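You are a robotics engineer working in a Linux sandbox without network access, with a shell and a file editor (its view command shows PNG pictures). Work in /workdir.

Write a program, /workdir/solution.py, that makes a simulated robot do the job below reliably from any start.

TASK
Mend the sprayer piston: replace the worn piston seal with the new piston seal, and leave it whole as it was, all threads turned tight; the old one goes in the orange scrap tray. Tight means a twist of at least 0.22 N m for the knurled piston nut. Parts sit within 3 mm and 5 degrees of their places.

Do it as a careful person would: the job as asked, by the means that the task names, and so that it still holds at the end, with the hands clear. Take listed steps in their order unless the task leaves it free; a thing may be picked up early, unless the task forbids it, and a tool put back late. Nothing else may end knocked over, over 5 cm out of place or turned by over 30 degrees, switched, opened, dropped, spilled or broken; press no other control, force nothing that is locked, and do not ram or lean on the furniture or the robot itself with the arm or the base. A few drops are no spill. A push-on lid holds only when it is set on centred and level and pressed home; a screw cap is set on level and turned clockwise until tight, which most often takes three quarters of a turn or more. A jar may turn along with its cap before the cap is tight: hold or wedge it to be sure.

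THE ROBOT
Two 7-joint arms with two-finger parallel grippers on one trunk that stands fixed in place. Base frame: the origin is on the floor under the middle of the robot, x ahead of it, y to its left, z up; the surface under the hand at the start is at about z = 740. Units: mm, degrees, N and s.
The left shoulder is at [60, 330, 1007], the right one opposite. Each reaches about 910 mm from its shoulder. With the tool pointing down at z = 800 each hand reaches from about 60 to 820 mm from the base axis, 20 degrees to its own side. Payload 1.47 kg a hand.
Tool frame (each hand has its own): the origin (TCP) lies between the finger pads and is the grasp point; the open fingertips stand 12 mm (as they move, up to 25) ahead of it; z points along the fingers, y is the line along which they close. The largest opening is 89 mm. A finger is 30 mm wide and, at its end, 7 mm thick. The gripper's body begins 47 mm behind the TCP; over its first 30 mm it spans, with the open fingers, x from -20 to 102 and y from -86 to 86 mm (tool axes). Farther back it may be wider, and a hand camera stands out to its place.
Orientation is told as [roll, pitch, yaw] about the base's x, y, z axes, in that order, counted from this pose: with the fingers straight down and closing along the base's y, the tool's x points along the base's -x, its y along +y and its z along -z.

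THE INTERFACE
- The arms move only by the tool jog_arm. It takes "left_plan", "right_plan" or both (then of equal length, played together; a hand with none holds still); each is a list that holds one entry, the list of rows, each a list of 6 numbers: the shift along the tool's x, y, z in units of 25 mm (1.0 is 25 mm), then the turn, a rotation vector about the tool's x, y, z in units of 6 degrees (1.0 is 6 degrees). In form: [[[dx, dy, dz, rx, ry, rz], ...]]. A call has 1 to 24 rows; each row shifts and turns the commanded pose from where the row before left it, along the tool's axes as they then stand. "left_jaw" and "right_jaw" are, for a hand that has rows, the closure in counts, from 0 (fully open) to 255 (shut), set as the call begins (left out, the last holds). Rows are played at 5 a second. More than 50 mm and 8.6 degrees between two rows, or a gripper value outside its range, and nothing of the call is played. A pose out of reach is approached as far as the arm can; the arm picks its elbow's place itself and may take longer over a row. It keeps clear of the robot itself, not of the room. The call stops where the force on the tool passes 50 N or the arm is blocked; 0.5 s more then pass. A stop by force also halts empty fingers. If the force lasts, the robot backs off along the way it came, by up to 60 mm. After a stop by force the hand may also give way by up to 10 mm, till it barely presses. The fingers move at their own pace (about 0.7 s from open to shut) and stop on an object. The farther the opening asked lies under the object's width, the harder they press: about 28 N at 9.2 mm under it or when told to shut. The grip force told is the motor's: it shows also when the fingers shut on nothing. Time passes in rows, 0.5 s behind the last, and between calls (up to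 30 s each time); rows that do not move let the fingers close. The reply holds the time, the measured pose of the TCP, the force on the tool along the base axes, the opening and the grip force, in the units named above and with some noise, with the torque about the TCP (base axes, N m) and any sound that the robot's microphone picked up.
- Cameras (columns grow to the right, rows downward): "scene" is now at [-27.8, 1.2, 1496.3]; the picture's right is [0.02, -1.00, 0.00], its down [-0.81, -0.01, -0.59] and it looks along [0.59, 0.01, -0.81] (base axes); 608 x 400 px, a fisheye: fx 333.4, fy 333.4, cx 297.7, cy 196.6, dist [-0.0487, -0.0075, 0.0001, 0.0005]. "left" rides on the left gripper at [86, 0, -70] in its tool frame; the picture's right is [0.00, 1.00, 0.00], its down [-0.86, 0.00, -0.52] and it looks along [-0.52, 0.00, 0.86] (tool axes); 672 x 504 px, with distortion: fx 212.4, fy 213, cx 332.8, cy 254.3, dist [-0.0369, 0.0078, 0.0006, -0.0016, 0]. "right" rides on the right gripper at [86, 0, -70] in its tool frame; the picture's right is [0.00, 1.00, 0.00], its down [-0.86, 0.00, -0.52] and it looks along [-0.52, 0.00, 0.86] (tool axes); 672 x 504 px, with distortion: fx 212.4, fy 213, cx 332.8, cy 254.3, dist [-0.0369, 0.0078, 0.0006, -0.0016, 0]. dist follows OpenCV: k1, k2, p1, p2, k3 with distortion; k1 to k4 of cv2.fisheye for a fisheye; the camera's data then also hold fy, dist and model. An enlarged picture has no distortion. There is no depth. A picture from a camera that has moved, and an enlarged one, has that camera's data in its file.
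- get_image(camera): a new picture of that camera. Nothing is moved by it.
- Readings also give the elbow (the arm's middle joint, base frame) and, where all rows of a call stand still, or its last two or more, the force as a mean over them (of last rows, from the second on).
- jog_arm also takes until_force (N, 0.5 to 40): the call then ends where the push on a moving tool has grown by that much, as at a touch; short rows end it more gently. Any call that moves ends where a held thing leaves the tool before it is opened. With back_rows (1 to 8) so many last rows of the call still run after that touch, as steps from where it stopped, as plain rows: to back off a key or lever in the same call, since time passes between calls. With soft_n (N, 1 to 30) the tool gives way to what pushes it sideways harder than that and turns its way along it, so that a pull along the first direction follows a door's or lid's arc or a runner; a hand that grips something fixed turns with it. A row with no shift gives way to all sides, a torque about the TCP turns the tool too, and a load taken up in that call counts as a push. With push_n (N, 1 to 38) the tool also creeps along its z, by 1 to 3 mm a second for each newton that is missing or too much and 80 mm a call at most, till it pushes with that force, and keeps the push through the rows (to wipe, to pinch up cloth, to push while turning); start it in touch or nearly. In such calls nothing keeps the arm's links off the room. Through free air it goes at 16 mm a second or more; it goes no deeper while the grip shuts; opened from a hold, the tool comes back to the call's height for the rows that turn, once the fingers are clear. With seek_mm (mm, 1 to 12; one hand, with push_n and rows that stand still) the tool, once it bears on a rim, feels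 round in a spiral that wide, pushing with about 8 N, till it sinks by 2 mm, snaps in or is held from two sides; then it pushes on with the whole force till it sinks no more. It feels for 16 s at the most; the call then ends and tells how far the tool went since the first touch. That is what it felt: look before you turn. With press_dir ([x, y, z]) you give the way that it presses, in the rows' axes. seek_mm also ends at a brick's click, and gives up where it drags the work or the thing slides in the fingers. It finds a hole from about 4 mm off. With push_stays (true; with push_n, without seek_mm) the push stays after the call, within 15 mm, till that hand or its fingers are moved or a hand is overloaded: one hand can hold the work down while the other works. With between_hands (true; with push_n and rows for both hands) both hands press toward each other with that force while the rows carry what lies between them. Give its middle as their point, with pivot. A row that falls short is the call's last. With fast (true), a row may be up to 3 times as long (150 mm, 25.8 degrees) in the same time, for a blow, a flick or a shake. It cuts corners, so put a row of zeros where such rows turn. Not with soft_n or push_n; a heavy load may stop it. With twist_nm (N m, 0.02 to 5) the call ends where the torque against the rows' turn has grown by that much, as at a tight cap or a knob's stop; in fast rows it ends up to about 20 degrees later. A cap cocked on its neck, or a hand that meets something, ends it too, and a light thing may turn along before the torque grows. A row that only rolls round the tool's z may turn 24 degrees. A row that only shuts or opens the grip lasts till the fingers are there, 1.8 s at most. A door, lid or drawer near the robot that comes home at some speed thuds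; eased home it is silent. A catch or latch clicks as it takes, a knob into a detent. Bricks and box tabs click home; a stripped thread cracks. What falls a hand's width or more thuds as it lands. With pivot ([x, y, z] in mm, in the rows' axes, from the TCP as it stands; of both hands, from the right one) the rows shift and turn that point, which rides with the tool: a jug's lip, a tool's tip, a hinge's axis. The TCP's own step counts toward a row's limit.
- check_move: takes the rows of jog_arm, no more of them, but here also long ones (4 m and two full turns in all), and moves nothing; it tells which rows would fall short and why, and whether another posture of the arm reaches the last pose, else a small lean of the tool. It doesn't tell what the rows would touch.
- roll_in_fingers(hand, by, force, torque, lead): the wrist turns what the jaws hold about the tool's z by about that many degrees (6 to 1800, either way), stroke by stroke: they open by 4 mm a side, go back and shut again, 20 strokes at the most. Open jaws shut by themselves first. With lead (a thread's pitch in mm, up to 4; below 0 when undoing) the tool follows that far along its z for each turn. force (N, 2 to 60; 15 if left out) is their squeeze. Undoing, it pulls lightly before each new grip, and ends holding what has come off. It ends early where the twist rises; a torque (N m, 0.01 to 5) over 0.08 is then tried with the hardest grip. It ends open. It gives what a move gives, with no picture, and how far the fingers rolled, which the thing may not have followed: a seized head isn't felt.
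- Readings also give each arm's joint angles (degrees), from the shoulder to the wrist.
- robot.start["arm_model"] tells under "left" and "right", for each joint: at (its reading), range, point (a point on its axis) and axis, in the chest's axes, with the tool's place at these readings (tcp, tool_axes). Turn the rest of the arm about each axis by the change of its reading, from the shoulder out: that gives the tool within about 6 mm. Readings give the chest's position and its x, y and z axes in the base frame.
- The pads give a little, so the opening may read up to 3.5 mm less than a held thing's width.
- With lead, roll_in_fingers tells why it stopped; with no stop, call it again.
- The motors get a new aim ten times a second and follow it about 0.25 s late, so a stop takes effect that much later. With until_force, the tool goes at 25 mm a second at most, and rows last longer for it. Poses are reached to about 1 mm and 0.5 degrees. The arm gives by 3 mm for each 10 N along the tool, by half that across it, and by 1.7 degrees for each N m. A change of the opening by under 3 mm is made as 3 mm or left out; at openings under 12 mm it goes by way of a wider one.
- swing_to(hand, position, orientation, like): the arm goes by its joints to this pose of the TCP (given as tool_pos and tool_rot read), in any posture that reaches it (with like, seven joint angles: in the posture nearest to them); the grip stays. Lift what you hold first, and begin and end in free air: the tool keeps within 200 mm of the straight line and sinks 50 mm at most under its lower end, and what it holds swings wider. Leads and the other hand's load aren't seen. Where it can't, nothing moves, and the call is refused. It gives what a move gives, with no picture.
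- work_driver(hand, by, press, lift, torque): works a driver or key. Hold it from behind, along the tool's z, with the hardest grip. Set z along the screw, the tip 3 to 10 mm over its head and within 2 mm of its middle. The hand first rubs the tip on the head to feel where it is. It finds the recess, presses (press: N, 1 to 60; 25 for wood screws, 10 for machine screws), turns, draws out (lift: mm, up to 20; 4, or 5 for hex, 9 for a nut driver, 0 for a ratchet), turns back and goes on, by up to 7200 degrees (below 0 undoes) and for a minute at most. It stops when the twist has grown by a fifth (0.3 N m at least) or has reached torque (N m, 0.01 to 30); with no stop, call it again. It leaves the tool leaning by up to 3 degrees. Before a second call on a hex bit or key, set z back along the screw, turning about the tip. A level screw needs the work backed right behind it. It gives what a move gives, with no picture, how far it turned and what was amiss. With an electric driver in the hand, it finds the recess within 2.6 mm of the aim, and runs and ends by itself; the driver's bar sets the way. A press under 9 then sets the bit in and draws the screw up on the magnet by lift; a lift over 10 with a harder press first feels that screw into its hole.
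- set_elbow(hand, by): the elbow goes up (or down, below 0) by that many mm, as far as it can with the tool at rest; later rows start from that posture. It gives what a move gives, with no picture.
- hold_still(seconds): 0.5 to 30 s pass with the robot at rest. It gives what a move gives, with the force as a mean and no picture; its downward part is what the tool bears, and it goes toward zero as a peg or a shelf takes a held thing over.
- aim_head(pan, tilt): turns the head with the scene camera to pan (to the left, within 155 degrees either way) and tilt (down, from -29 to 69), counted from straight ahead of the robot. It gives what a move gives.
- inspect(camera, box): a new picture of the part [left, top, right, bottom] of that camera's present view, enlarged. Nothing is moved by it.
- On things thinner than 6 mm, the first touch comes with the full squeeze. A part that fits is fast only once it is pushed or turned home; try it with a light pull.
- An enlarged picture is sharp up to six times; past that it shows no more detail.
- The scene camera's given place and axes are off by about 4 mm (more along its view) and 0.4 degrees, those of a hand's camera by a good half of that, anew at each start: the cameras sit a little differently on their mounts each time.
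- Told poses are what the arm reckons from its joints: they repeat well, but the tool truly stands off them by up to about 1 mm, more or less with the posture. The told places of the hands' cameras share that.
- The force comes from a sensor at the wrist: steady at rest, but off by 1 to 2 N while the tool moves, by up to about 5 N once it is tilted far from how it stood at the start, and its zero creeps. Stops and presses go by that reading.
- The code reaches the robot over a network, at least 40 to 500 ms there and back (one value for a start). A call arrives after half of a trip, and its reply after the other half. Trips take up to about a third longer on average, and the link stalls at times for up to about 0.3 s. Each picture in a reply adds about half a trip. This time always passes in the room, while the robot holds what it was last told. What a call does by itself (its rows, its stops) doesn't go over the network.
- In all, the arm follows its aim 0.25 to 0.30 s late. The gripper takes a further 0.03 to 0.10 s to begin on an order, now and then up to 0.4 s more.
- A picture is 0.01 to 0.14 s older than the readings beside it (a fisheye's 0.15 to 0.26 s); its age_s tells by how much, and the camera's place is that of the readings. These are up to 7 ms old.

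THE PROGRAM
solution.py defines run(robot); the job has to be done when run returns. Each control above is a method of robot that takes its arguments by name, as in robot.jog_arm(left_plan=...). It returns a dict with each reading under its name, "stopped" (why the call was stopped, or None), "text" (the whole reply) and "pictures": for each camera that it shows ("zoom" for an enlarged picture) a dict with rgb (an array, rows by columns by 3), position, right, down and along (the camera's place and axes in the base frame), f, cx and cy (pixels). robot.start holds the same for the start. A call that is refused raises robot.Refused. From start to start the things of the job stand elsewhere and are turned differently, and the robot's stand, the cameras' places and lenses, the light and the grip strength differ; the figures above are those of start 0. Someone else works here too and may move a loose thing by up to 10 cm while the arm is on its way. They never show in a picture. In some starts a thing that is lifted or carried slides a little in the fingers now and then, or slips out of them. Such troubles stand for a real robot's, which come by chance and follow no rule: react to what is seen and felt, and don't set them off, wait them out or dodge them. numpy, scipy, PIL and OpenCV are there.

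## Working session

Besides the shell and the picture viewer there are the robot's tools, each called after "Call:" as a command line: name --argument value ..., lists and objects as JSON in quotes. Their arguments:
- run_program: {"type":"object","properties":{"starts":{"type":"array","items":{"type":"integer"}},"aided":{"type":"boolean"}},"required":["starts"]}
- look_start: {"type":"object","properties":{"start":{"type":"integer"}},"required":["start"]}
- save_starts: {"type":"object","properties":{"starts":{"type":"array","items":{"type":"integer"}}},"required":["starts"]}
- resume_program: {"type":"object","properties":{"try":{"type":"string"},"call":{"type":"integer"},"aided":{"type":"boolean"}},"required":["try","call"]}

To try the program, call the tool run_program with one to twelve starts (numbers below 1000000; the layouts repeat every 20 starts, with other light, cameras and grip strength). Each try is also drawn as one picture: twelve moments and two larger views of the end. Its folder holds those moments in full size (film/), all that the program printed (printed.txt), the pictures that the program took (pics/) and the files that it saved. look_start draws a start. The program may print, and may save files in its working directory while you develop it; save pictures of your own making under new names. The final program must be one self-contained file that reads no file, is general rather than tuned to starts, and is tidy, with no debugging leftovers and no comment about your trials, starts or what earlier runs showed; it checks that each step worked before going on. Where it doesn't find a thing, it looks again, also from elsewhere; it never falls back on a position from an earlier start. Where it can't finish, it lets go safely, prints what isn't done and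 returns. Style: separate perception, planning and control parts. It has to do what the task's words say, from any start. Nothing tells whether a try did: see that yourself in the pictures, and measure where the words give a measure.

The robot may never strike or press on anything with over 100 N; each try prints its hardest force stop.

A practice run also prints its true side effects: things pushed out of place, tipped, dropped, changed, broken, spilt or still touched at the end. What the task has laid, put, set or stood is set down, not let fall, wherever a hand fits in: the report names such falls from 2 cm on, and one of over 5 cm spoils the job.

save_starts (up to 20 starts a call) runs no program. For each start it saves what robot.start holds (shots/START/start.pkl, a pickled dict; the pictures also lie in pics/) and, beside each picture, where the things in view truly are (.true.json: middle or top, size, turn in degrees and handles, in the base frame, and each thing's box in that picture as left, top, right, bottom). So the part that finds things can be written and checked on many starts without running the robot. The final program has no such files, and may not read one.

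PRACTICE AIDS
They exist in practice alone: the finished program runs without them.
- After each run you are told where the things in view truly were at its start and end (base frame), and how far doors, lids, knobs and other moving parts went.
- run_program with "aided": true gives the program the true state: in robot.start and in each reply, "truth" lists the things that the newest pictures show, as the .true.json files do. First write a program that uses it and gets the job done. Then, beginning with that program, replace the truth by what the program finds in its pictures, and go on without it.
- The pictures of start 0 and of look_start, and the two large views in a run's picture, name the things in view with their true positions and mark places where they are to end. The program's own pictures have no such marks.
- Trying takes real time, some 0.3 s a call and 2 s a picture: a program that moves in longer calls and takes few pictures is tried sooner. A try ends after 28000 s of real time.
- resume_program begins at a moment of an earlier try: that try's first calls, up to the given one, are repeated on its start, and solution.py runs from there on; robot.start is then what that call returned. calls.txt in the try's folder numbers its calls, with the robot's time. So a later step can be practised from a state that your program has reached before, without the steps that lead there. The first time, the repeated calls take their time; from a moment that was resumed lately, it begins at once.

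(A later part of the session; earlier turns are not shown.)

Call:
run_program --starts '[20,21,22,23,24,25,26,27,28,29,30,31]' --aided true

```text
start 20: the program ran to its end; ended at 16 s after 11 calls; force stops 0; side effects: none; picture: runs/009_start20/film.png
truly, at the start (base frame, mm): new piston seal middle [328.0, 33.0, 747.0], turned -145.0 degrees; blue packing ring middle [490.0, 70.0, 821.0], turned -90.0 degrees; leather packing ring middle [490.0, 70.0, 832.0], turned -90.0 degrees; blue packing ring middle [490.0, 70.0, 843.0], turned -90.0 degrees; brass gland middle [490.0, 70.0, 855.0], turned -90.0 degrees; knurled piston nut middle [490.0, 70.0, 875.0], turned -90.0 degrees; worn piston seal middle [490.0, 70.0, 809.0], turned -90.0 degrees; scrap top [495.0, -100.0, 744.0], turned 176.0 degrees; orange scrap tray middle [495.0, -100.0, 752.0], turned 176.0 degrees
truly, at the end (base frame, mm): new piston seal middle [328.0, 33.0, 747.0], turned -145.0 degrees; blue packing ring middle [490.0, 70.0, 821.0], turned -90.0 degrees; leather packing ring middle [490.0, 70.0, 832.0], turned -90.0 degrees; blue packing ring middle [490.0, 70.0, 843.0], turned -90.0 degrees; brass gland middle [490.0, 70.0, 855.0], turned -90.0 degrees; knurled piston nut middle [490.0, 70.0, 875.0], turned -90.0 degrees; worn piston seal middle [490.0, 70.0, 809.0], turned -90.0 degrees; scrap top [495.0, -100.0, 744.0], turned 176.0 degrees; orange scrap tray middle [495.0, -100.0, 752.0], turned 176.0 degrees; sprayer pump barrel middle [804.0, -207.0, 815.0], turned -60.0 degrees; leaflet middle [751.0, 176.0, 873.0], turned -88.0 degrees; white sample box right front ear middle [320.0, -491.0, 741.0], turned to -0.0 degrees (shut 90.0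, open 0.0); white sample box inner wall middle [425.0, -439.0, 741.0], turned to 0.0 degrees (shut 90.0, open 0.0); white sample box wall top middle [425.0, -466.0, 741.0], turned to -0.0 degrees (shut 90.0, open 0.0); white sample box front wall middle [425.0, -493.0, 741.0], turned to -0.0 degrees (shut 90.0, open 0.0); yellow sample block middle [600.0, -460.0, 749.0], turned -86.0 degrees
truly, parts that move: white sample box right front ear turns from 90 (shut) to 0 (open) degrees: -0 at the start, -0 to -0 on the way, -0 at the end; white sample box inner wall turns from 90 (shut) to 0 (open) degrees: 0 at the start, 0 to 0 on the way, 0 at the end; white sample box wall top turns from 90 (shut) to 0 (open) degrees: -0 at the start, -0 to -0 on the way, -0 at the end; white sample box front wall turns from 90 (shut) to 0 (open) degrees: -0 at the start, -0 to -0 on the way, -0 at the end; white sample box right side turns from 90 (shut) to 0 (open) degrees: 0 at the start, 0 to 0 on the way, 0 at the end

start 21: the program ran to its end; ended at 16 s after 12 calls; force stops 0; side effects: none; picture: runs/009_start21/film.png
truly, at the start (base frame, mm): new piston seal middle [541.0, 2.0, 747.0], turned -131.0 degrees; blue packing ring middle [540.0, 120.0, 821.0], turned -90.0 degrees; leather packing ring middle [540.0, 120.0, 832.0], turned -90.0 degrees; blue packing ring middle [540.0, 120.0, 843.0], turned -90.0 degrees; brass gland middle [540.0, 120.0, 855.0], turned -90.0 degrees; knurled piston nut middle [540.0, 120.0, 875.0], turned -90.0 degrees; worn piston seal middle [540.0, 120.0, 809.0], turned -90.0 degrees; scrap top [616.0, -138.0, 744.0], turned 171.0 degrees; orange scrap tray middle [616.0, -138.0, 752.0], turned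 171.0 degrees; white sample box inner wall middle [475.0, -389.0, 741.0], turned to 0.0 degrees (shut 90.0, open 0.0)
truly, at the end (base frame, mm): new piston seal middle [541.0, 2.0, 747.0], turned -131.0 degrees; blue packing ring middle [540.0, 120.0, 821.0], turned -90.0 degrees; leather packing ring middle [540.0, 120.0, 832.0], turned -90.0 degrees; blue packing ring middle [540.0, 120.0, 843.0], turned -90.0 degrees; brass gland middle [540.0, 120.0, 855.0], turned -90.0 degrees; knurled piston nut middle [540.0, 120.0, 875.0], turned -90.0 degrees; worn piston seal middle [540.0, 120.0, 809.0], turned -90.0 degrees; scrap top [616.0, -138.0, 744.0], turned 171.0 degrees; orange scrap tray middle [616.0, -138.0, 752.0], turned 171.0 degrees; sprayer pump barrel middle [854.0, -157.0, 815.0], turned -60.0 degrees; yellow sample block middle [650.0, -410.0, 749.0], turned -86.0 degrees; white sample box inner wall middle [475.0, -389.0, 741.0], turned to 0.0 degrees (shut 90.0, open 0.0); white sample box left front ear middle [580.0, -441.0, 741.0], turned to -0.0 degrees (shut 90.0, open 0.0); white sample box wall top middle [475.0, -416.0, 741.0], turned to -0.0 degrees (shut 90.0, open 0.0); leaflet middle [694.0, 206.0, 873.0], turned -87.0 degrees; white sample box front wall middle [475.0, -443.0, 741.0], turned to -0.0 degrees (shut 90.0, open 0.0)
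truly, parts that move: white sample box inner wall turns from 90 (shut) to 0 (open) degrees: 0 at the start, 0 to 0 on the way, 0 at the end; white sample box right front ear turns from 90 (shut) to 0 (open) degrees: -0 at the start, -0 to -0 on the way, -0 at the end; white sample box wall top turns from 90 (shut) to 0 (open) degrees: -0 at the start, -0 to -0 on the way, -0 at the end; white sample box front wall turns from 90 (shut) to 0 (open) degrees: -0 at the start, -0 to -0 on the way, -0 at the end; white sample box right side turns from 90 (shut) to 0 (open) degrees: 0 at the start, 0 to 0 on the way, 0 at the end; white sample box left front ear turns from 90 (shut) to 0 (open) degrees: -0 at the start, -0 to -0 on the way, -0 at the end

start 22: the program ran to its end; ended at 14 s after 11 calls; force stops 0; side effects: none; picture: runs/009_start22/film.png
truly, at the start (base frame, mm): new piston seal middle [381.0, 50.0, 747.0], turned 87.0 degrees; blue packing ring middle [490.0, 70.0, 821.0], turned -90.0 degrees; leather packing ring middle [490.0, 70.0, 832.0], turned -90.0 degrees; blue packing ring middle [490.0, 70.0, 843.0], turned -90.0 degrees; brass gland middle [490.0, 70.0, 855.0], turned -90.0 degrees; knurled piston nut middle [490.0, 70.0, 875.0], turned -90.0 degrees; worn piston seal middle [490.0, 70.0, 809.0], turned -90.0 degrees; scrap top [438.0, -102.0, 744.0], turned -96.0 degrees; orange scrap tray middle [438.0, -102.0, 752.0], turned -96.0 degrees; arm cover middle [380.0, 456.0, 757.0], turned -90.0 degrees
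truly, at the end (base frame, mm): new piston seal middle [381.0, 50.0, 747.0], turned 87.0 degrees; blue packing ring middle [490.0, 70.0, 821.0], turned -90.0 degrees; leather packing ring middle [490.0, 70.0, 832.0], turned -90.0 degrees; blue packing ring middle [490.0, 70.0, 843.0], turned -90.0 degrees; brass gland middle [490.0, 70.0, 855.0], turned -90.0 degrees; knurled piston nut middle [490.0, 70.0, 875.0], turned -90.0 degrees; worn piston seal middle [490.0, 70.0, 809.0], turned -90.0 degrees; scrap top [438.0, -102.0, 744.0], turned -96.0 degrees; orange scrap tray middle [438.0, -102.0, 752.0], turned -96.0 degrees; white sample box inner wall middle [425.0, -439.0, 741.0], turned to 0.0 degrees (shut 90.0, open 0.0); white sample box right front ear middle [320.0, -491.0, 741.0], turned to -0.0 degrees (shut 90.0, open 0.0); sprayer pump barrel middle [804.0, -207.0, 815.0], turned -60.0 degrees; white sample box wall top middle [425.0, -466.0, 741.0], turned to -0.0 degrees (shut 90.0, open 0.0); white sample box front wall middle [425.0, -493.0, 741.0], turned to -0.0 degrees (shut 90.0, open 0.0); leaflet middle [795.0, 106.0, 873.0], turned -97.0 degrees; yellow sample block middle [600.0, -460.0, 749.0], turned -86.0 degrees
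truly, parts that move: white sample box right front ear turns from 90 (shut) to 0 (open) degrees: -0 at the start, -0 to -0 on the way, -0 at the end; white sample box inner wall turns from 90 (shut) to 0 (open) degrees: 0 at the start, 0 to 0 on the way, 0 at the end; white sample box wall top turns from 90 (shut) to 0 (open) degrees: -0 at the start, -0 to -0 on the way, -0 at the end; white sample box front wall turns from 90 (shut) to 0 (open) degrees: -0 at the start, -0 to -0 on the way, -0 at the end; white sample box right side turns from 90 (shut) to 0 (open) degrees: 0 at the start, 0 to 0 on the way, 0 at the end

start 23: the program ran to its end; ended at 14 s after 11 calls; force stops 0; side effects: none; picture: runs/009_start23/film.png
truly, at the start (base frame, mm): new piston seal middle [400.0, 58.0, 747.0], turned 62.0 degrees; blue packing ring middle [540.0, 170.0, 821.0], turned -90.0 degrees; leather packing ring middle [540.0, 170.0, 832.0], turned -90.0 degrees; blue packing ring middle [540.0, 170.0, 843.0], turned -90.0 degrees; brass gland middle [540.0, 170.0, 855.0], turned -90.0 degrees; knurled piston nut middle [540.0, 170.0, 875.0], turned -90.0 degrees; worn piston seal middle [540.0, 170.0, 809.0], turned -90.0 degrees; scrap top [539.0, -18.0, 744.0], turned 1.0 degrees; orange scrap tray middle [539.0, -18.0, 752.0], turned 1.0 degrees; arm cover middle [430.0, 556.0, 757.0], turned -90.0 degrees
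truly, at the end (base frame, mm): new piston seal middle [400.0, 58.0, 747.0], turned 62.0 degrees; blue packing ring middle [540.0, 170.0, 821.0], turned -90.0 degrees; leather packing ring middle [540.0, 170.0, 832.0], turned -90.0 degrees; blue packing ring middle [540.0, 170.0, 843.0], turned -90.0 degrees; brass gland middle [540.0, 170.0, 855.0], turned -90.0 degrees; knurled piston nut middle [540.0, 170.0, 875.0], turned -90.0 degrees; worn piston seal middle [540.0, 170.0, 809.0], turned -90.0 degrees; scrap top [539.0, -18.0, 744.0], turned 1.0 degrees; orange scrap tray middle [539.0, -18.0, 752.0], turned 1.0 degrees; sprayer pump barrel middle [854.0, -107.0, 815.0], turned -60.0 degrees; white sample box right front ear middle [370.0, -391.0, 741.0], turned to -0.0 degrees (shut 90.0, open 0.0); leaflet middle [826.0, 203.0, 873.0], turned -96.0 degrees; white sample box inner wall middle [475.0, -339.0, 741.0], turned to 0.0 degrees (shut 90.0, open 0.0); white sample box wall top middle [475.0, -366.0, 741.0], turned to -0.0 degrees (shut 90.0, open 0.0); white sample box right side middle [370.0, -498.0, 741.0], turned to 0.0 degrees (shut 90.0, open 0.0); yellow sample block middle [650.0, -360.0, 749.0], turned -86.0 degrees
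truly, parts that move: white sample box right front ear turns from 90 (shut) to 0 (open) degrees: -0 at the start, -0 to -0 on the way, -0 at the end; white sample box inner wall turns from 90 (shut) to 0 (open) degrees: 0 at the start, 0 to 0 on the way, 0 at the end; white sample box wall top turns from 90 (shut) to 0 (open) degrees: -0 at the start, -0 to -0 on the way, -0 at the end; white sample box right side turns from 90 (shut) to 0 (open) degrees: 0 at the start, 0 to 0 on the way, 0 at the end; white sample box front wall turns from 90 (shut) to 0 (open) degrees: -0 at the start, -0 to -0 on the way, -0 at the end

start 24: the program ran to its end; ended at 18 s after 12 calls; force stops 0; side effects: none; picture: runs/009_start24/film.png
truly, at the start (base frame, mm): new piston seal middle [640.0, -1.0, 747.0], turned 136.0 degrees; blue packing ring middle [540.0, 20.0, 821.0], turned -90.0 degrees; leather packing ring middle [540.0, 20.0, 832.0], turned -90.0 degrees; blue packing ring middle [540.0, 20.0, 843.0], turned -90.0 degrees; brass gland middle [540.0, 20.0, 855.0], turned -90.0 degrees; knurled piston nut middle [540.0, 20.0, 875.0], turned -90.0 degrees; worn piston seal middle [540.0, 20.0, 809.0], turned -90.0 degrees; scrap top [569.0, -156.0, 744.0], turned 69.0 degrees; orange scrap tray middle [569.0, -156.0, 752.0], turned 69.0 degrees; arm cover middle [430.0, 406.0, 757.0], turned -90.0 degrees; door buffer middle [380.0, 435.0, 752.0], turned -90.0 degrees
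truly, at the end (base frame, mm): new piston seal middle [640.0, -1.0, 747.0], turned 136.0 degrees; blue packing ring middle [540.0, 20.0, 821.0], turned -90.0 degrees; leather packing ring middle [540.0, 20.0, 832.0], turned -90.0 degrees; blue packing ring middle [540.0, 20.0, 843.0], turned -90.0 degrees; brass gland middle [540.0, 20.0, 855.0], turned -90.0 degrees; knurled piston nut middle [540.0, 20.0, 875.0], turned -90.0 degrees; worn piston seal middle [540.0, 20.0, 809.0], turned -90.0 degrees; scrap top [569.0, -156.0, 744.0], turned 69.0 degrees; orange scrap tray middle [569.0, -156.0, 752.0], turned 69.0 degrees; sprayer pump barrel middle [854.0, -257.0, 815.0], turned -60.0 degrees; leaflet middle [826.0, 39.0, 873.0], turned -80.0 degrees; door buffer middle [380.0, 435.0, 752.0], turned -90.0 degrees; arm cover middle [430.0, 406.0, 757.0], turned -90.0 degrees; hinge damper middle [427.0, 464.0, 762.0], turned -90.0 degrees; white sample box inner wall middle [475.0, -489.0, 741.0], turned to 0.0 degrees (shut 90.0, open 0.0); flange cover middle [477.0, 435.0, 755.0], turned -90.0 degrees
truly, parts that move: white sample box right front ear turns from 90 (shut) to 0 (open) degrees: -0 at the start, -0 to -0 on the way, -0 at the end; white sample box inner wall turns from 90 (shut) to 0 (open) degrees: 0 at the start, 0 to 0 on the way, 0 at the end; white sample box wall top turns from 90 (shut) to 0 (open) degrees: -0 at the start, -0 to -0 on the way, -0 at the end

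start 25: the program ran to its end; ended at 12 s after 11 calls; force stops 0; side effects: none; picture: runs/009_start25/film.png
truly, at the start (base frame, mm): new piston seal middle [371.0, -20.0, 747.0], turned -96.0 degrees; blue packing ring middle [440.0, 120.0, 821.0], turned -90.0 degrees; leather packing ring middle [440.0, 120.0, 832.0], turned -90.0 degrees; blue packing ring middle [440.0, 120.0, 843.0], turned -90.0 degrees; brass gland middle [440.0, 120.0, 855.0], turned -90.0 degrees; knurled piston nut middle [440.0, 120.0, 875.0], turned -90.0 degrees; worn piston seal middle [440.0, 120.0, 809.0], turned -90.0 degrees; scrap top [502.0, -79.0, 744.0], turned -172.0 degrees; orange scrap tray middle [502.0, -79.0, 752.0], turned -172.0 degrees; leaflet middle [665.0, 201.0, 873.0], turned -89.0 degrees
truly, at the end (base frame, mm): new piston seal middle [371.0, -20.0, 747.0], turned -96.0 degrees; blue packing ring middle [440.0, 120.0, 821.0], turned -90.0 degrees; leather packing ring middle [440.0, 120.0, 832.0], turned -90.0 degrees; blue packing ring middle [440.0, 120.0, 843.0], turned -90.0 degrees; brass gland middle [440.0, 120.0, 855.0], turned -90.0 degrees; knurled piston nut middle [440.0, 120.0, 875.0], turned -90.0 degrees; worn piston seal middle [440.0, 120.0, 809.0], turned -90.0 degrees; scrap top [502.0, -79.0, 744.0], turned -172.0 degrees; orange scrap tray middle [502.0, -79.0, 752.0], turned -172.0 degrees; sprayer pump barrel middle [754.0, -157.0, 815.0], turned -60.0 degrees; leaflet middle [665.0, 201.0, 873.0], turned -89.0 degrees; white sample box inner wall middle [375.0, -390.0, 741.0], turned to 0.0 degrees (shut 90.0, open 0.0); white sample box wall top middle [375.0, -416.0, 741.0], turned to -0.0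 degrees (shut 90.0, open 0.0); white sample box right front ear middle [270.0, -441.0, 741.0], turned to -0.0 degrees (shut 90.0, open 0.0); yellow sample block middle [550.0, -410.0, 749.0], turned -86.0 degrees; white sample box front wall middle [375.0, -443.0, 741.0], turned to -0.0 degrees (shut 90.0, open 0.0)
truly, parts that move: white sample box inner wall turns from 90 (shut) to 0 (open) degrees: 0 at the start, 0 to 0 on the way, 0 at the end; white sample box right front ear turns from 90 (shut) to 0 (open) degrees: -0 at the start, -0 to -0 on the way, -0 at the end; white sample box wall top turns from 90 (shut) to 0 (open) degrees: -0 at the start, -0 to -0 on the way, -0 at the end; white sample box front wall turns from 90 (shut) to 0 (open) degrees: -0 at the start, -0 to -0 on the way, -0 at the end; white sample box left front ear turns from 90 (shut) to 0 (open) degrees: -0 at the start, -0 to -0 on the way, -0 at the end; white sample box right side turns from 90 (shut) to 0 (open) degrees: 0 at the start, 0 to 0 on the way, 0 at the end

start 26: the program ran to its end; ended at 19 s after 12 calls; force stops 0; side effects: none; picture: runs/009_start26/film.png
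truly, at the start (base frame, mm): new piston seal middle [596.0, -111.0, 747.0], turned -32.0 degrees; blue packing ring middle [640.0, 120.0, 821.0], turned -90.0 degrees; leather packing ring middle [640.0, 120.0, 832.0], turned -90.0 degrees; blue packing ring middle [640.0, 120.0, 843.0], turned -90.0 degrees; brass gland middle [640.0, 120.0, 855.0], turned -90.0 degrees; knurled piston nut middle [640.0, 120.0, 875.0], turned -90.0 degrees; worn piston seal middle [640.0, 120.0, 809.0], turned -90.0 degrees; scrap top [497.0, 56.0, 744.0], turned 50.0 degrees; orange scrap tray middle [497.0, 56.0, 752.0], turned 50.0 degrees
truly, at the end (base frame, mm): new piston seal middle [596.0, -111.0, 747.0], turned -32.0 degrees; blue packing ring middle [640.0, 120.0, 821.0], turned -90.0 degrees; leather packing ring middle [640.0, 120.0, 832.0], turned -90.0 degrees; blue packing ring middle [640.0, 120.0, 843.0], turned -90.0 degrees; brass gland middle [640.0, 120.0, 855.0], turned -90.0 degrees; knurled piston nut middle [640.0, 120.0, 875.0], turned -90.0 degrees; worn piston seal middle [640.0, 120.0, 809.0], turned -90.0 degrees; scrap top [497.0, 56.0, 744.0], turned 50.0 degrees; orange scrap tray middle [497.0, 56.0, 752.0], turned 50.0 degrees; white sample box inner wall middle [575.0, -390.0, 741.0], turned to 0.0 degrees (shut 90.0, open 0.0); white sample box wall top middle [575.0, -416.0, 741.0], turned to -0.0 degrees (shut 90.0, open 0.0); sprayer pump barrel middle [954.0, -157.0, 815.0], turned -60.0 degrees; yellow sample block middle [750.0, -410.0, 749.0], turned -86.0 degrees; white sample box front wall middle [575.0, -443.0, 741.0], turned to -0.0 degrees (shut 90.0, open 0.0); white sample box left front ear middle [680.0, -441.0, 741.0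], turned to -0.0 degrees (shut 90.0, open 0.0); white sample box right front ear middle [470.0, -441.0, 741.0], turned to -0.0 degrees (shut 90.0, open 0.0)
truly, parts that move: white sample box right front ear turns from 90 (shut) to 0 (open) degrees: -0 at the start, -0 to -0 on the way, -0 at the end; white sample box inner wall turns from 90 (shut) to 0 (open) degrees: 0 at the start, 0 to 0 on the way, 0 at the end; white sample box wall top turns from 90 (shut) to 0 (open) degrees: -0 at the start, -0 to -0 on the way, -0 at the end; white sample box front wall turns from 90 (shut) to 0 (open) degrees: -0 at the start, -0 to -0 on the way, -0 at the end; white sample box left front ear turns from 90 (shut) to 0 (open) degrees: -0 at the start, -0 to -0 on the way, -0 at the end

start 27: the program ran to its end; ended at 18 s after 12 calls; force stops 0; side effects: none; picture: runs/009_start27/film.png
truly, at the start (base frame, mm): new piston seal middle [412.0, 7.0, 747.0], turned -158.0 degrees; blue packing ring middle [540.0, -30.0, 821.0], turned -90.0 degrees; leather packing ring middle [540.0, -30.0, 832.0], turned -90.0 degrees; blue packing ring middle [540.0, -30.0, 843.0], turned -90.0 degrees; brass gland middle [540.0, -30.0, 855.0], turned -90.0 degrees; knurled piston nut middle [540.0, -30.0, 875.0], turned -90.0 degrees; worn piston seal middle [540.0, -30.0, 809.0], turned -90.0 degrees; scrap top [524.0, -185.0, 744.0], turned 24.0 degrees; arm cover middle [430.0, 356.0, 757.0], turned -90.0 degrees; orange scrap tray middle [524.0, -185.0, 752.0], turned 24.0 degrees; door buffer middle [380.0, 385.0, 752.0], turned -90.0 degrees
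truly, at the end (base frame, mm): new piston seal middle [412.0, 7.0, 747.0], turned -158.0 degrees; blue packing ring middle [540.0, -30.0, 821.0], turned -90.0 degrees; leather packing ring middle [540.0, -30.0, 832.0], turned -90.0 degrees; blue packing ring middle [540.0, -30.0, 843.0], turned -90.0 degrees; brass gland middle [540.0, -30.0, 855.0], turned -90.0 degrees; knurled piston nut middle [540.0, -30.0, 875.0], turned -90.0 degrees; worn piston seal middle [540.0, -30.0, 809.0], turned -90.0 degrees; scrap top [524.0, -185.0, 744.0], turned 24.0 degrees; orange scrap tray middle [524.0, -185.0, 752.0], turned 24.0 degrees; door buffer middle [380.0, 385.0, 752.0], turned -90.0 degrees; arm cover middle [430.0, 356.0, 757.0], turned -90.0 degrees; sprayer pump barrel middle [854.0, -307.0, 815.0], turned -60.0 degrees; hinge damper middle [427.0, 414.0, 762.0], turned -90.0 degrees; flange cover middle [477.0, 385.0, 755.0], turned -90.0 degrees; leaflet middle [796.0, 84.0, 873.0], turned -106.0 degrees; white sample box inner wall middle [475.0, -539.0, 741.0], turned to 0.0 degrees (shut 90.0, open 0.0)
truly, parts that move: white sample box right front ear turns from 90 (shut) to 0 (open) degrees: -0 at the start, -0 to -0 on the way, -0 at the end; white sample box inner wall turns from 90 (shut) to 0 (open) degrees: 0 at the start, 0 to 0 on the way, 0 at the end

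start 28: the program ran to its end; ended at 15 s after 11 calls; force stops 0; side effects: none; picture: runs/009_start28/film.png
truly, at the start (base frame, mm): new piston seal middle [430.0, -37.0, 747.0], turned 149.0 degrees; blue packing ring middle [540.0, 70.0, 821.0], turned -90.0 degrees; leather packing ring middle [540.0, 70.0, 832.0], turned -90.0 degrees; blue packing ring middle [540.0, 70.0, 843.0], turned -90.0 degrees; brass gland middle [540.0, 70.0, 855.0], turned -90.0 degrees; knurled piston nut middle [540.0, 70.0, 875.0], turned -90.0 degrees; worn piston seal middle [540.0, 70.0, 809.0], turned -90.0 degrees; scrap top [511.0, -159.0, 744.0], turned 89.0 degrees; orange scrap tray middle [511.0, -159.0, 752.0], turned 89.0 degrees
truly, at the end (base frame, mm): new piston seal middle [430.0, -37.0, 747.0], turned 149.0 degrees; blue packing ring middle [540.0, 70.0, 821.0], turned -90.0 degrees; leather packing ring middle [540.0, 70.0, 832.0], turned -90.0 degrees; blue packing ring middle [540.0, 70.0, 843.0], turned -90.0 degrees; brass gland middle [540.0, 70.0, 855.0], turned -90.0 degrees; knurled piston nut middle [540.0, 70.0, 875.0], turned -90.0 degrees; worn piston seal middle [540.0, 70.0, 809.0], turned -90.0 degrees; scrap top [511.0, -159.0, 744.0], turned 89.0 degrees; orange scrap tray middle [511.0, -159.0, 752.0], turned 89.0 degrees; white sample box inner wall middle [475.0, -439.0, 741.0], turned to 0.0 degrees (shut 90.0, open 0.0); white sample box wall top middle [475.0, -466.0, 741.0], turned to -0.0 degrees (shut 90.0, open 0.0); sprayer pump barrel middle [854.0, -207.0, 815.0], turned -60.0 degrees; yellow sample block middle [650.0, -460.0, 749.0], turned -86.0 degrees; white sample box front wall middle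 [475.0, -493.0, 741.0], turned to -0.0 degrees (shut 90.0, open 0.0); white sample box left front ear middle [580.0, -491.0, 741.0], turned to -0.0 degrees (shut 90.0, open 0.0); leaflet middle [791.0, 95.0, 873.0], turned -107.0 degrees
truly, parts that move: white sample box right front ear turns from 90 (shut) to 0 (open) degrees: -0 at the start, -0 to -0 on the way, -0 at the end; white sample box inner wall turns from 90 (shut) to 0 (open) degrees: 0 at the start, 0 to 0 on the way, 0 at the end; white sample box wall top turns from 90 (shut) to 0 (open) degrees: -0 at the start, -0 to -0 on the way, -0 at the end; white sample box front wall turns from 90 (shut) to 0 (open) degrees: -0 at the start, -0 to -0 on the way, -0 at the end; white sample box left front ear turns from 90 (shut) to 0 (open) degrees: -0 at the start, -0 to -0 on the way, -0 at the end

start 29: the program ran to its end; ended at 16 s after 11 calls; force stops 0; side effects: none; picture: runs/009_start29/film.png
truly, at the start (base frame, mm): new piston seal middle [491.0, -51.0, 747.0], turned 125.0 degrees; blue packing ring middle [640.0, 70.0, 821.0], turned -90.0 degrees; leather packing ring middle [640.0, 70.0, 832.0], turned -90.0 degrees; blue packing ring middle [640.0, 70.0, 843.0], turned -90.0 degrees; brass gland middle [640.0, 70.0, 855.0], turned -90.0 degrees; knurled piston nut middle [640.0, 70.0, 875.0], turned -90.0 degrees; worn piston seal middle [640.0, 70.0, 809.0], turned -90.0 degrees; scrap top [505.0, -188.0, 744.0], turned -6.0 degrees; green cupboard door middle [575.0, 770.0, 761.0], turned -90.0 degrees; hinge damper middle [527.0, 514.0, 762.0], turned -90.0 degrees; door buffer middle [480.0, 485.0, 752.0], turned -90.0 degrees; flange cover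 middle [577.0, 485.0, 755.0], turned -90.0 degrees; arm cover middle [530.0, 456.0, 757.0], turned -90.0 degrees; fittings board middle [605.0, 485.0, 752.0], turned -90.0 degrees; yellow taped hinge middle [685.0, 485.0, 766.0], turned -90.0 degrees; orange scrap tray middle [505.0, -188.0, 752.0], turned -6.0 degrees
truly, at the end (base frame, mm): new piston seal middle [491.0, -51.0, 747.0], turned 125.0 degrees; blue packing ring middle [640.0, 70.0, 821.0], turned -90.0 degrees; leather packing ring middle [640.0, 70.0, 832.0], turned -90.0 degrees; blue packing ring middle [640.0, 70.0, 843.0], turned -90.0 degrees; brass gland middle [640.0, 70.0, 855.0], turned -90.0 degrees; knurled piston nut middle [640.0, 70.0, 875.0], turned -90.0 degrees; worn piston seal middle [640.0, 70.0, 809.0], turned -90.0 degrees; scrap top [505.0, -188.0, 744.0], turned -6.0 degrees; arm cover middle [530.0, 456.0, 757.0], turned -90.0 degrees; door buffer middle [480.0, 485.0, 752.0], turned -90.0 degrees; hinge damper middle [527.0, 514.0, 762.0], turned -90.0 degrees; flange cover middle [577.0, 485.0, 755.0], turned -90.0 degrees; white sample box right front ear middle [470.0, -491.0, 741.0], turned to -0.0 degrees (shut 90.0, open 0.0); orange scrap tray middle [505.0, -188.0, 752.0], turned -6.0 degrees; fittings board middle [605.0, 485.0, 752.0], turned -90.0 degrees
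truly, parts that move: white sample box right front ear turns from 90 (shut) to 0 (open) degrees: -0 at the start, -0 to -0 on the way, -0 at the end
SHORT [644.  67. 950.] t 11.6 (32) [393.5, 258.5, 1058.7] [0.1, 0.1, 63.5] F [0.1, -0.1, -0.1] T [0.02, 0.02, 0.0] w 58.7 0.1  ["left hand out of reach, approached as far as the arm can: row 4 (row 4: the arm would meet the robot's body; short by 42.0 mm and 2.0 degrees)"]
SHORT [491. -51. 930.] t 13.4 (38) [393.5, 258.5, 1058.7] [0.1, 0.1, 63.6] F [0.1, 0.0, 0.0] T [0.01, 0.02, 0.0] w 58.7 0.0  ["left hand out of reach, approached as far as the arm can: row 2 (row 2: the arm would meet the robot's body; short by 44.0 mm and 4.0 degrees)"]
SHORT [ 505. -188.  930.] t 15.3 (45) [393.5, 258.5, 1058.7] [0.1, 0.1, 63.6] F [0.2, -0.2, 0.0] T [0.03, 0.03, 0.0] w 58.7 0.0  ["left hand out of reach, approached as far as the arm can: row 2 (row 2: the arm would meet the robot's body; short by 43.0 mm and 4.0 degrees)"]

start 30: the program ran to its end; ended at 17 s after 11 calls; force stops 0; side effects: none; picture: runs/009_start30/film.png
truly, at the start (base frame, mm): new piston seal middle [423.0, -63.0, 747.0], turned 109.0 degrees; blue packing ring middle [540.0, 70.0, 821.0], turned -90.0 degrees; leather packing ring middle [540.0, 70.0, 832.0], turned -90.0 degrees; blue packing ring middle [540.0, 70.0, 843.0], turned -90.0 degrees; brass gland middle [540.0, 70.0, 855.0], turned -90.0 degrees; knurled piston nut middle [540.0, 70.0, 875.0], turned -90.0 degrees; worn piston seal middle [540.0, 70.0, 809.0], turned -90.0 degrees; scrap top [533.0, -117.0, 744.0], turned 88.0 degrees; orange scrap tray middle [533.0, -117.0, 752.0], turned 88.0 degrees; white sample box inner wall middle [475.0, -439.0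, 741.0], turned to 0.0 degrees (shut 90.0, open 0.0); white sample box wall top middle [475.0, -466.0, 741.0], turned to -0.0 degrees (shut 90.0, open 0.0); white sample box right front ear middle [370.0, -491.0, 741.0], turned to -0.0 degrees (shut 90.0, open 0.0); white sample box front wall middle [475.0, -493.0, 741.0], turned to -0.0 degrees (shut 90.0, open 0.0)
truly, at the end (base frame, mm): new piston seal middle [423.0, -63.0, 747.0], turned 109.0 degrees; blue packing ring middle [540.0, 70.0, 821.0], turned -90.0 degrees; leather packing ring middle [540.0, 70.0, 832.0], turned -90.0 degrees; blue packing ring middle [540.0, 70.0, 843.0], turned -90.0 degrees; brass gland middle [540.0, 70.0, 855.0], turned -90.0 degrees; knurled piston nut middle [540.0, 70.0, 875.0], turned -90.0 degrees; worn piston seal middle [540.0, 70.0, 809.0], turned -90.0 degrees; scrap top [533.0, -117.0, 744.0], turned 88.0 degrees; orange scrap tray middle [533.0, -117.0, 752.0], turned 88.0 degrees; sprayer pump barrel middle [854.0, -207.0, 815.0], turned -60.0 degrees; white sample box inner wall middle [475.0, -439.0, 741.0], turned to 0.0 degrees (shut 90.0, open 0.0); leaflet middle [799.0, 150.0, 873.0], turned -98.0 degrees; white sample box right front ear middle [370.0, -491.0, 741.0], turned to -0.0 degrees (shut 90.0, open 0.0); white sample box wall top middle [475.0, -466.0, 741.0], turned to -0.0 degrees (shut 90.0, open 0.0); yellow sample block middle [650.0, -460.0, 749.0], turned -86.0 degrees; white sample box left front ear middle [580.0, -491.0, 741.0], turned to -0.0 degrees (shut 90.0, open 0.0)
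truly, parts that move: white sample box inner wall turns from 90 (shut) to 0 (open) degrees: 0 at the start, 0 to 0 on the way, 0 at the end; white sample box wall top turns from 90 (shut) to 0 (open) degrees: -0 at the start, -0 to -0 on the way, -0 at the end; white sample box right front ear turns from 90 (shut) to 0 (open) degrees: -0 at the start, -0 to -0 on the way, -0 at the end; white sample box front wall turns from 90 (shut) to 0 (open) degrees: -0 at the start, -0 to -0 on the way, -0 at the end; white sample box left front ear turns from 90 (shut) to 0 (open) degrees: -0 at the start, -0 to -0 on the way, -0 at the end

start 31: the program crashed; ended at 6 s after 5 calls; force stops 0; side effects: none; picture: runs/009_start31/film.png
truly, at the start (base frame, mm): new piston seal middle [502.0, 24.0, 747.0], turned -116.0 degrees; blue packing ring middle [640.0, 20.0, 821.0], turned -90.0 degrees; leather packing ring middle [640.0, 20.0, 832.0], turned -90.0 degrees; blue packing ring middle [640.0, 20.0, 843.0], turned -90.0 degrees; brass gland middle [640.0, 20.0, 855.0], turned -90.0 degrees; knurled piston nut middle [640.0, 20.0, 875.0], turned -90.0 degrees; worn piston seal middle [640.0, 20.0, 809.0], turned -90.0 degrees; scrap top [681.0, -143.0, 744.0], turned -95.0 degrees
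truly, at the end (base frame, mm): new piston seal middle [502.0, 24.0, 747.0], turned -116.0 degrees; blue packing ring middle [640.0, 20.0, 821.0], turned -90.0 degrees; leather packing ring middle [640.0, 20.0, 832.0], turned -90.0 degrees; blue packing ring middle [640.0, 20.0, 843.0], turned -90.0 degrees; brass gland middle [640.0, 20.0, 855.0], turned -90.0 degrees; knurled piston nut middle [640.0, 20.0, 875.0], turned -90.0 degrees; worn piston seal middle [640.0, 20.0, 809.0], turned -90.0 degrees; scrap top [681.0, -143.0, 744.0], turned -95.0 degrees; door buffer middle [480.0, 435.0, 752.0], turned -90.0 degrees; arm cover middle [530.0, 406.0, 757.0], turned -90.0 degrees; hinge damper middle [527.0, 464.0, 762.0], turned -90.0 degrees; white sample box right front ear middle [470.0, -541.0, 741.0], turned to -0.0 degrees (shut 90.0, open 0.0)
truly, parts that move: white sample box right front ear turns from 90 (shut) to 0 (open) degrees: -0 at the start, -0 to -0 on the way, -0 at the end
Traceback (most recent call last):
  File "solution.py", line 71, in run
    S=g('knurled piston nut'); N=g('new piston seal'); TR=g('orange scrap tray')
                                                          ~^^^^^^^^^^^^^^^^^^^^^
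  File "solution.py", line 70, in <lambda>
    g=lambda n:np.array([t for t in tru if t['name']==n][0]['centre'][:2])
                        ~~~~~~~~~~~~~~~~~~~~~~~~~~~~~~~~^^^
IndexError: list index out of range
```

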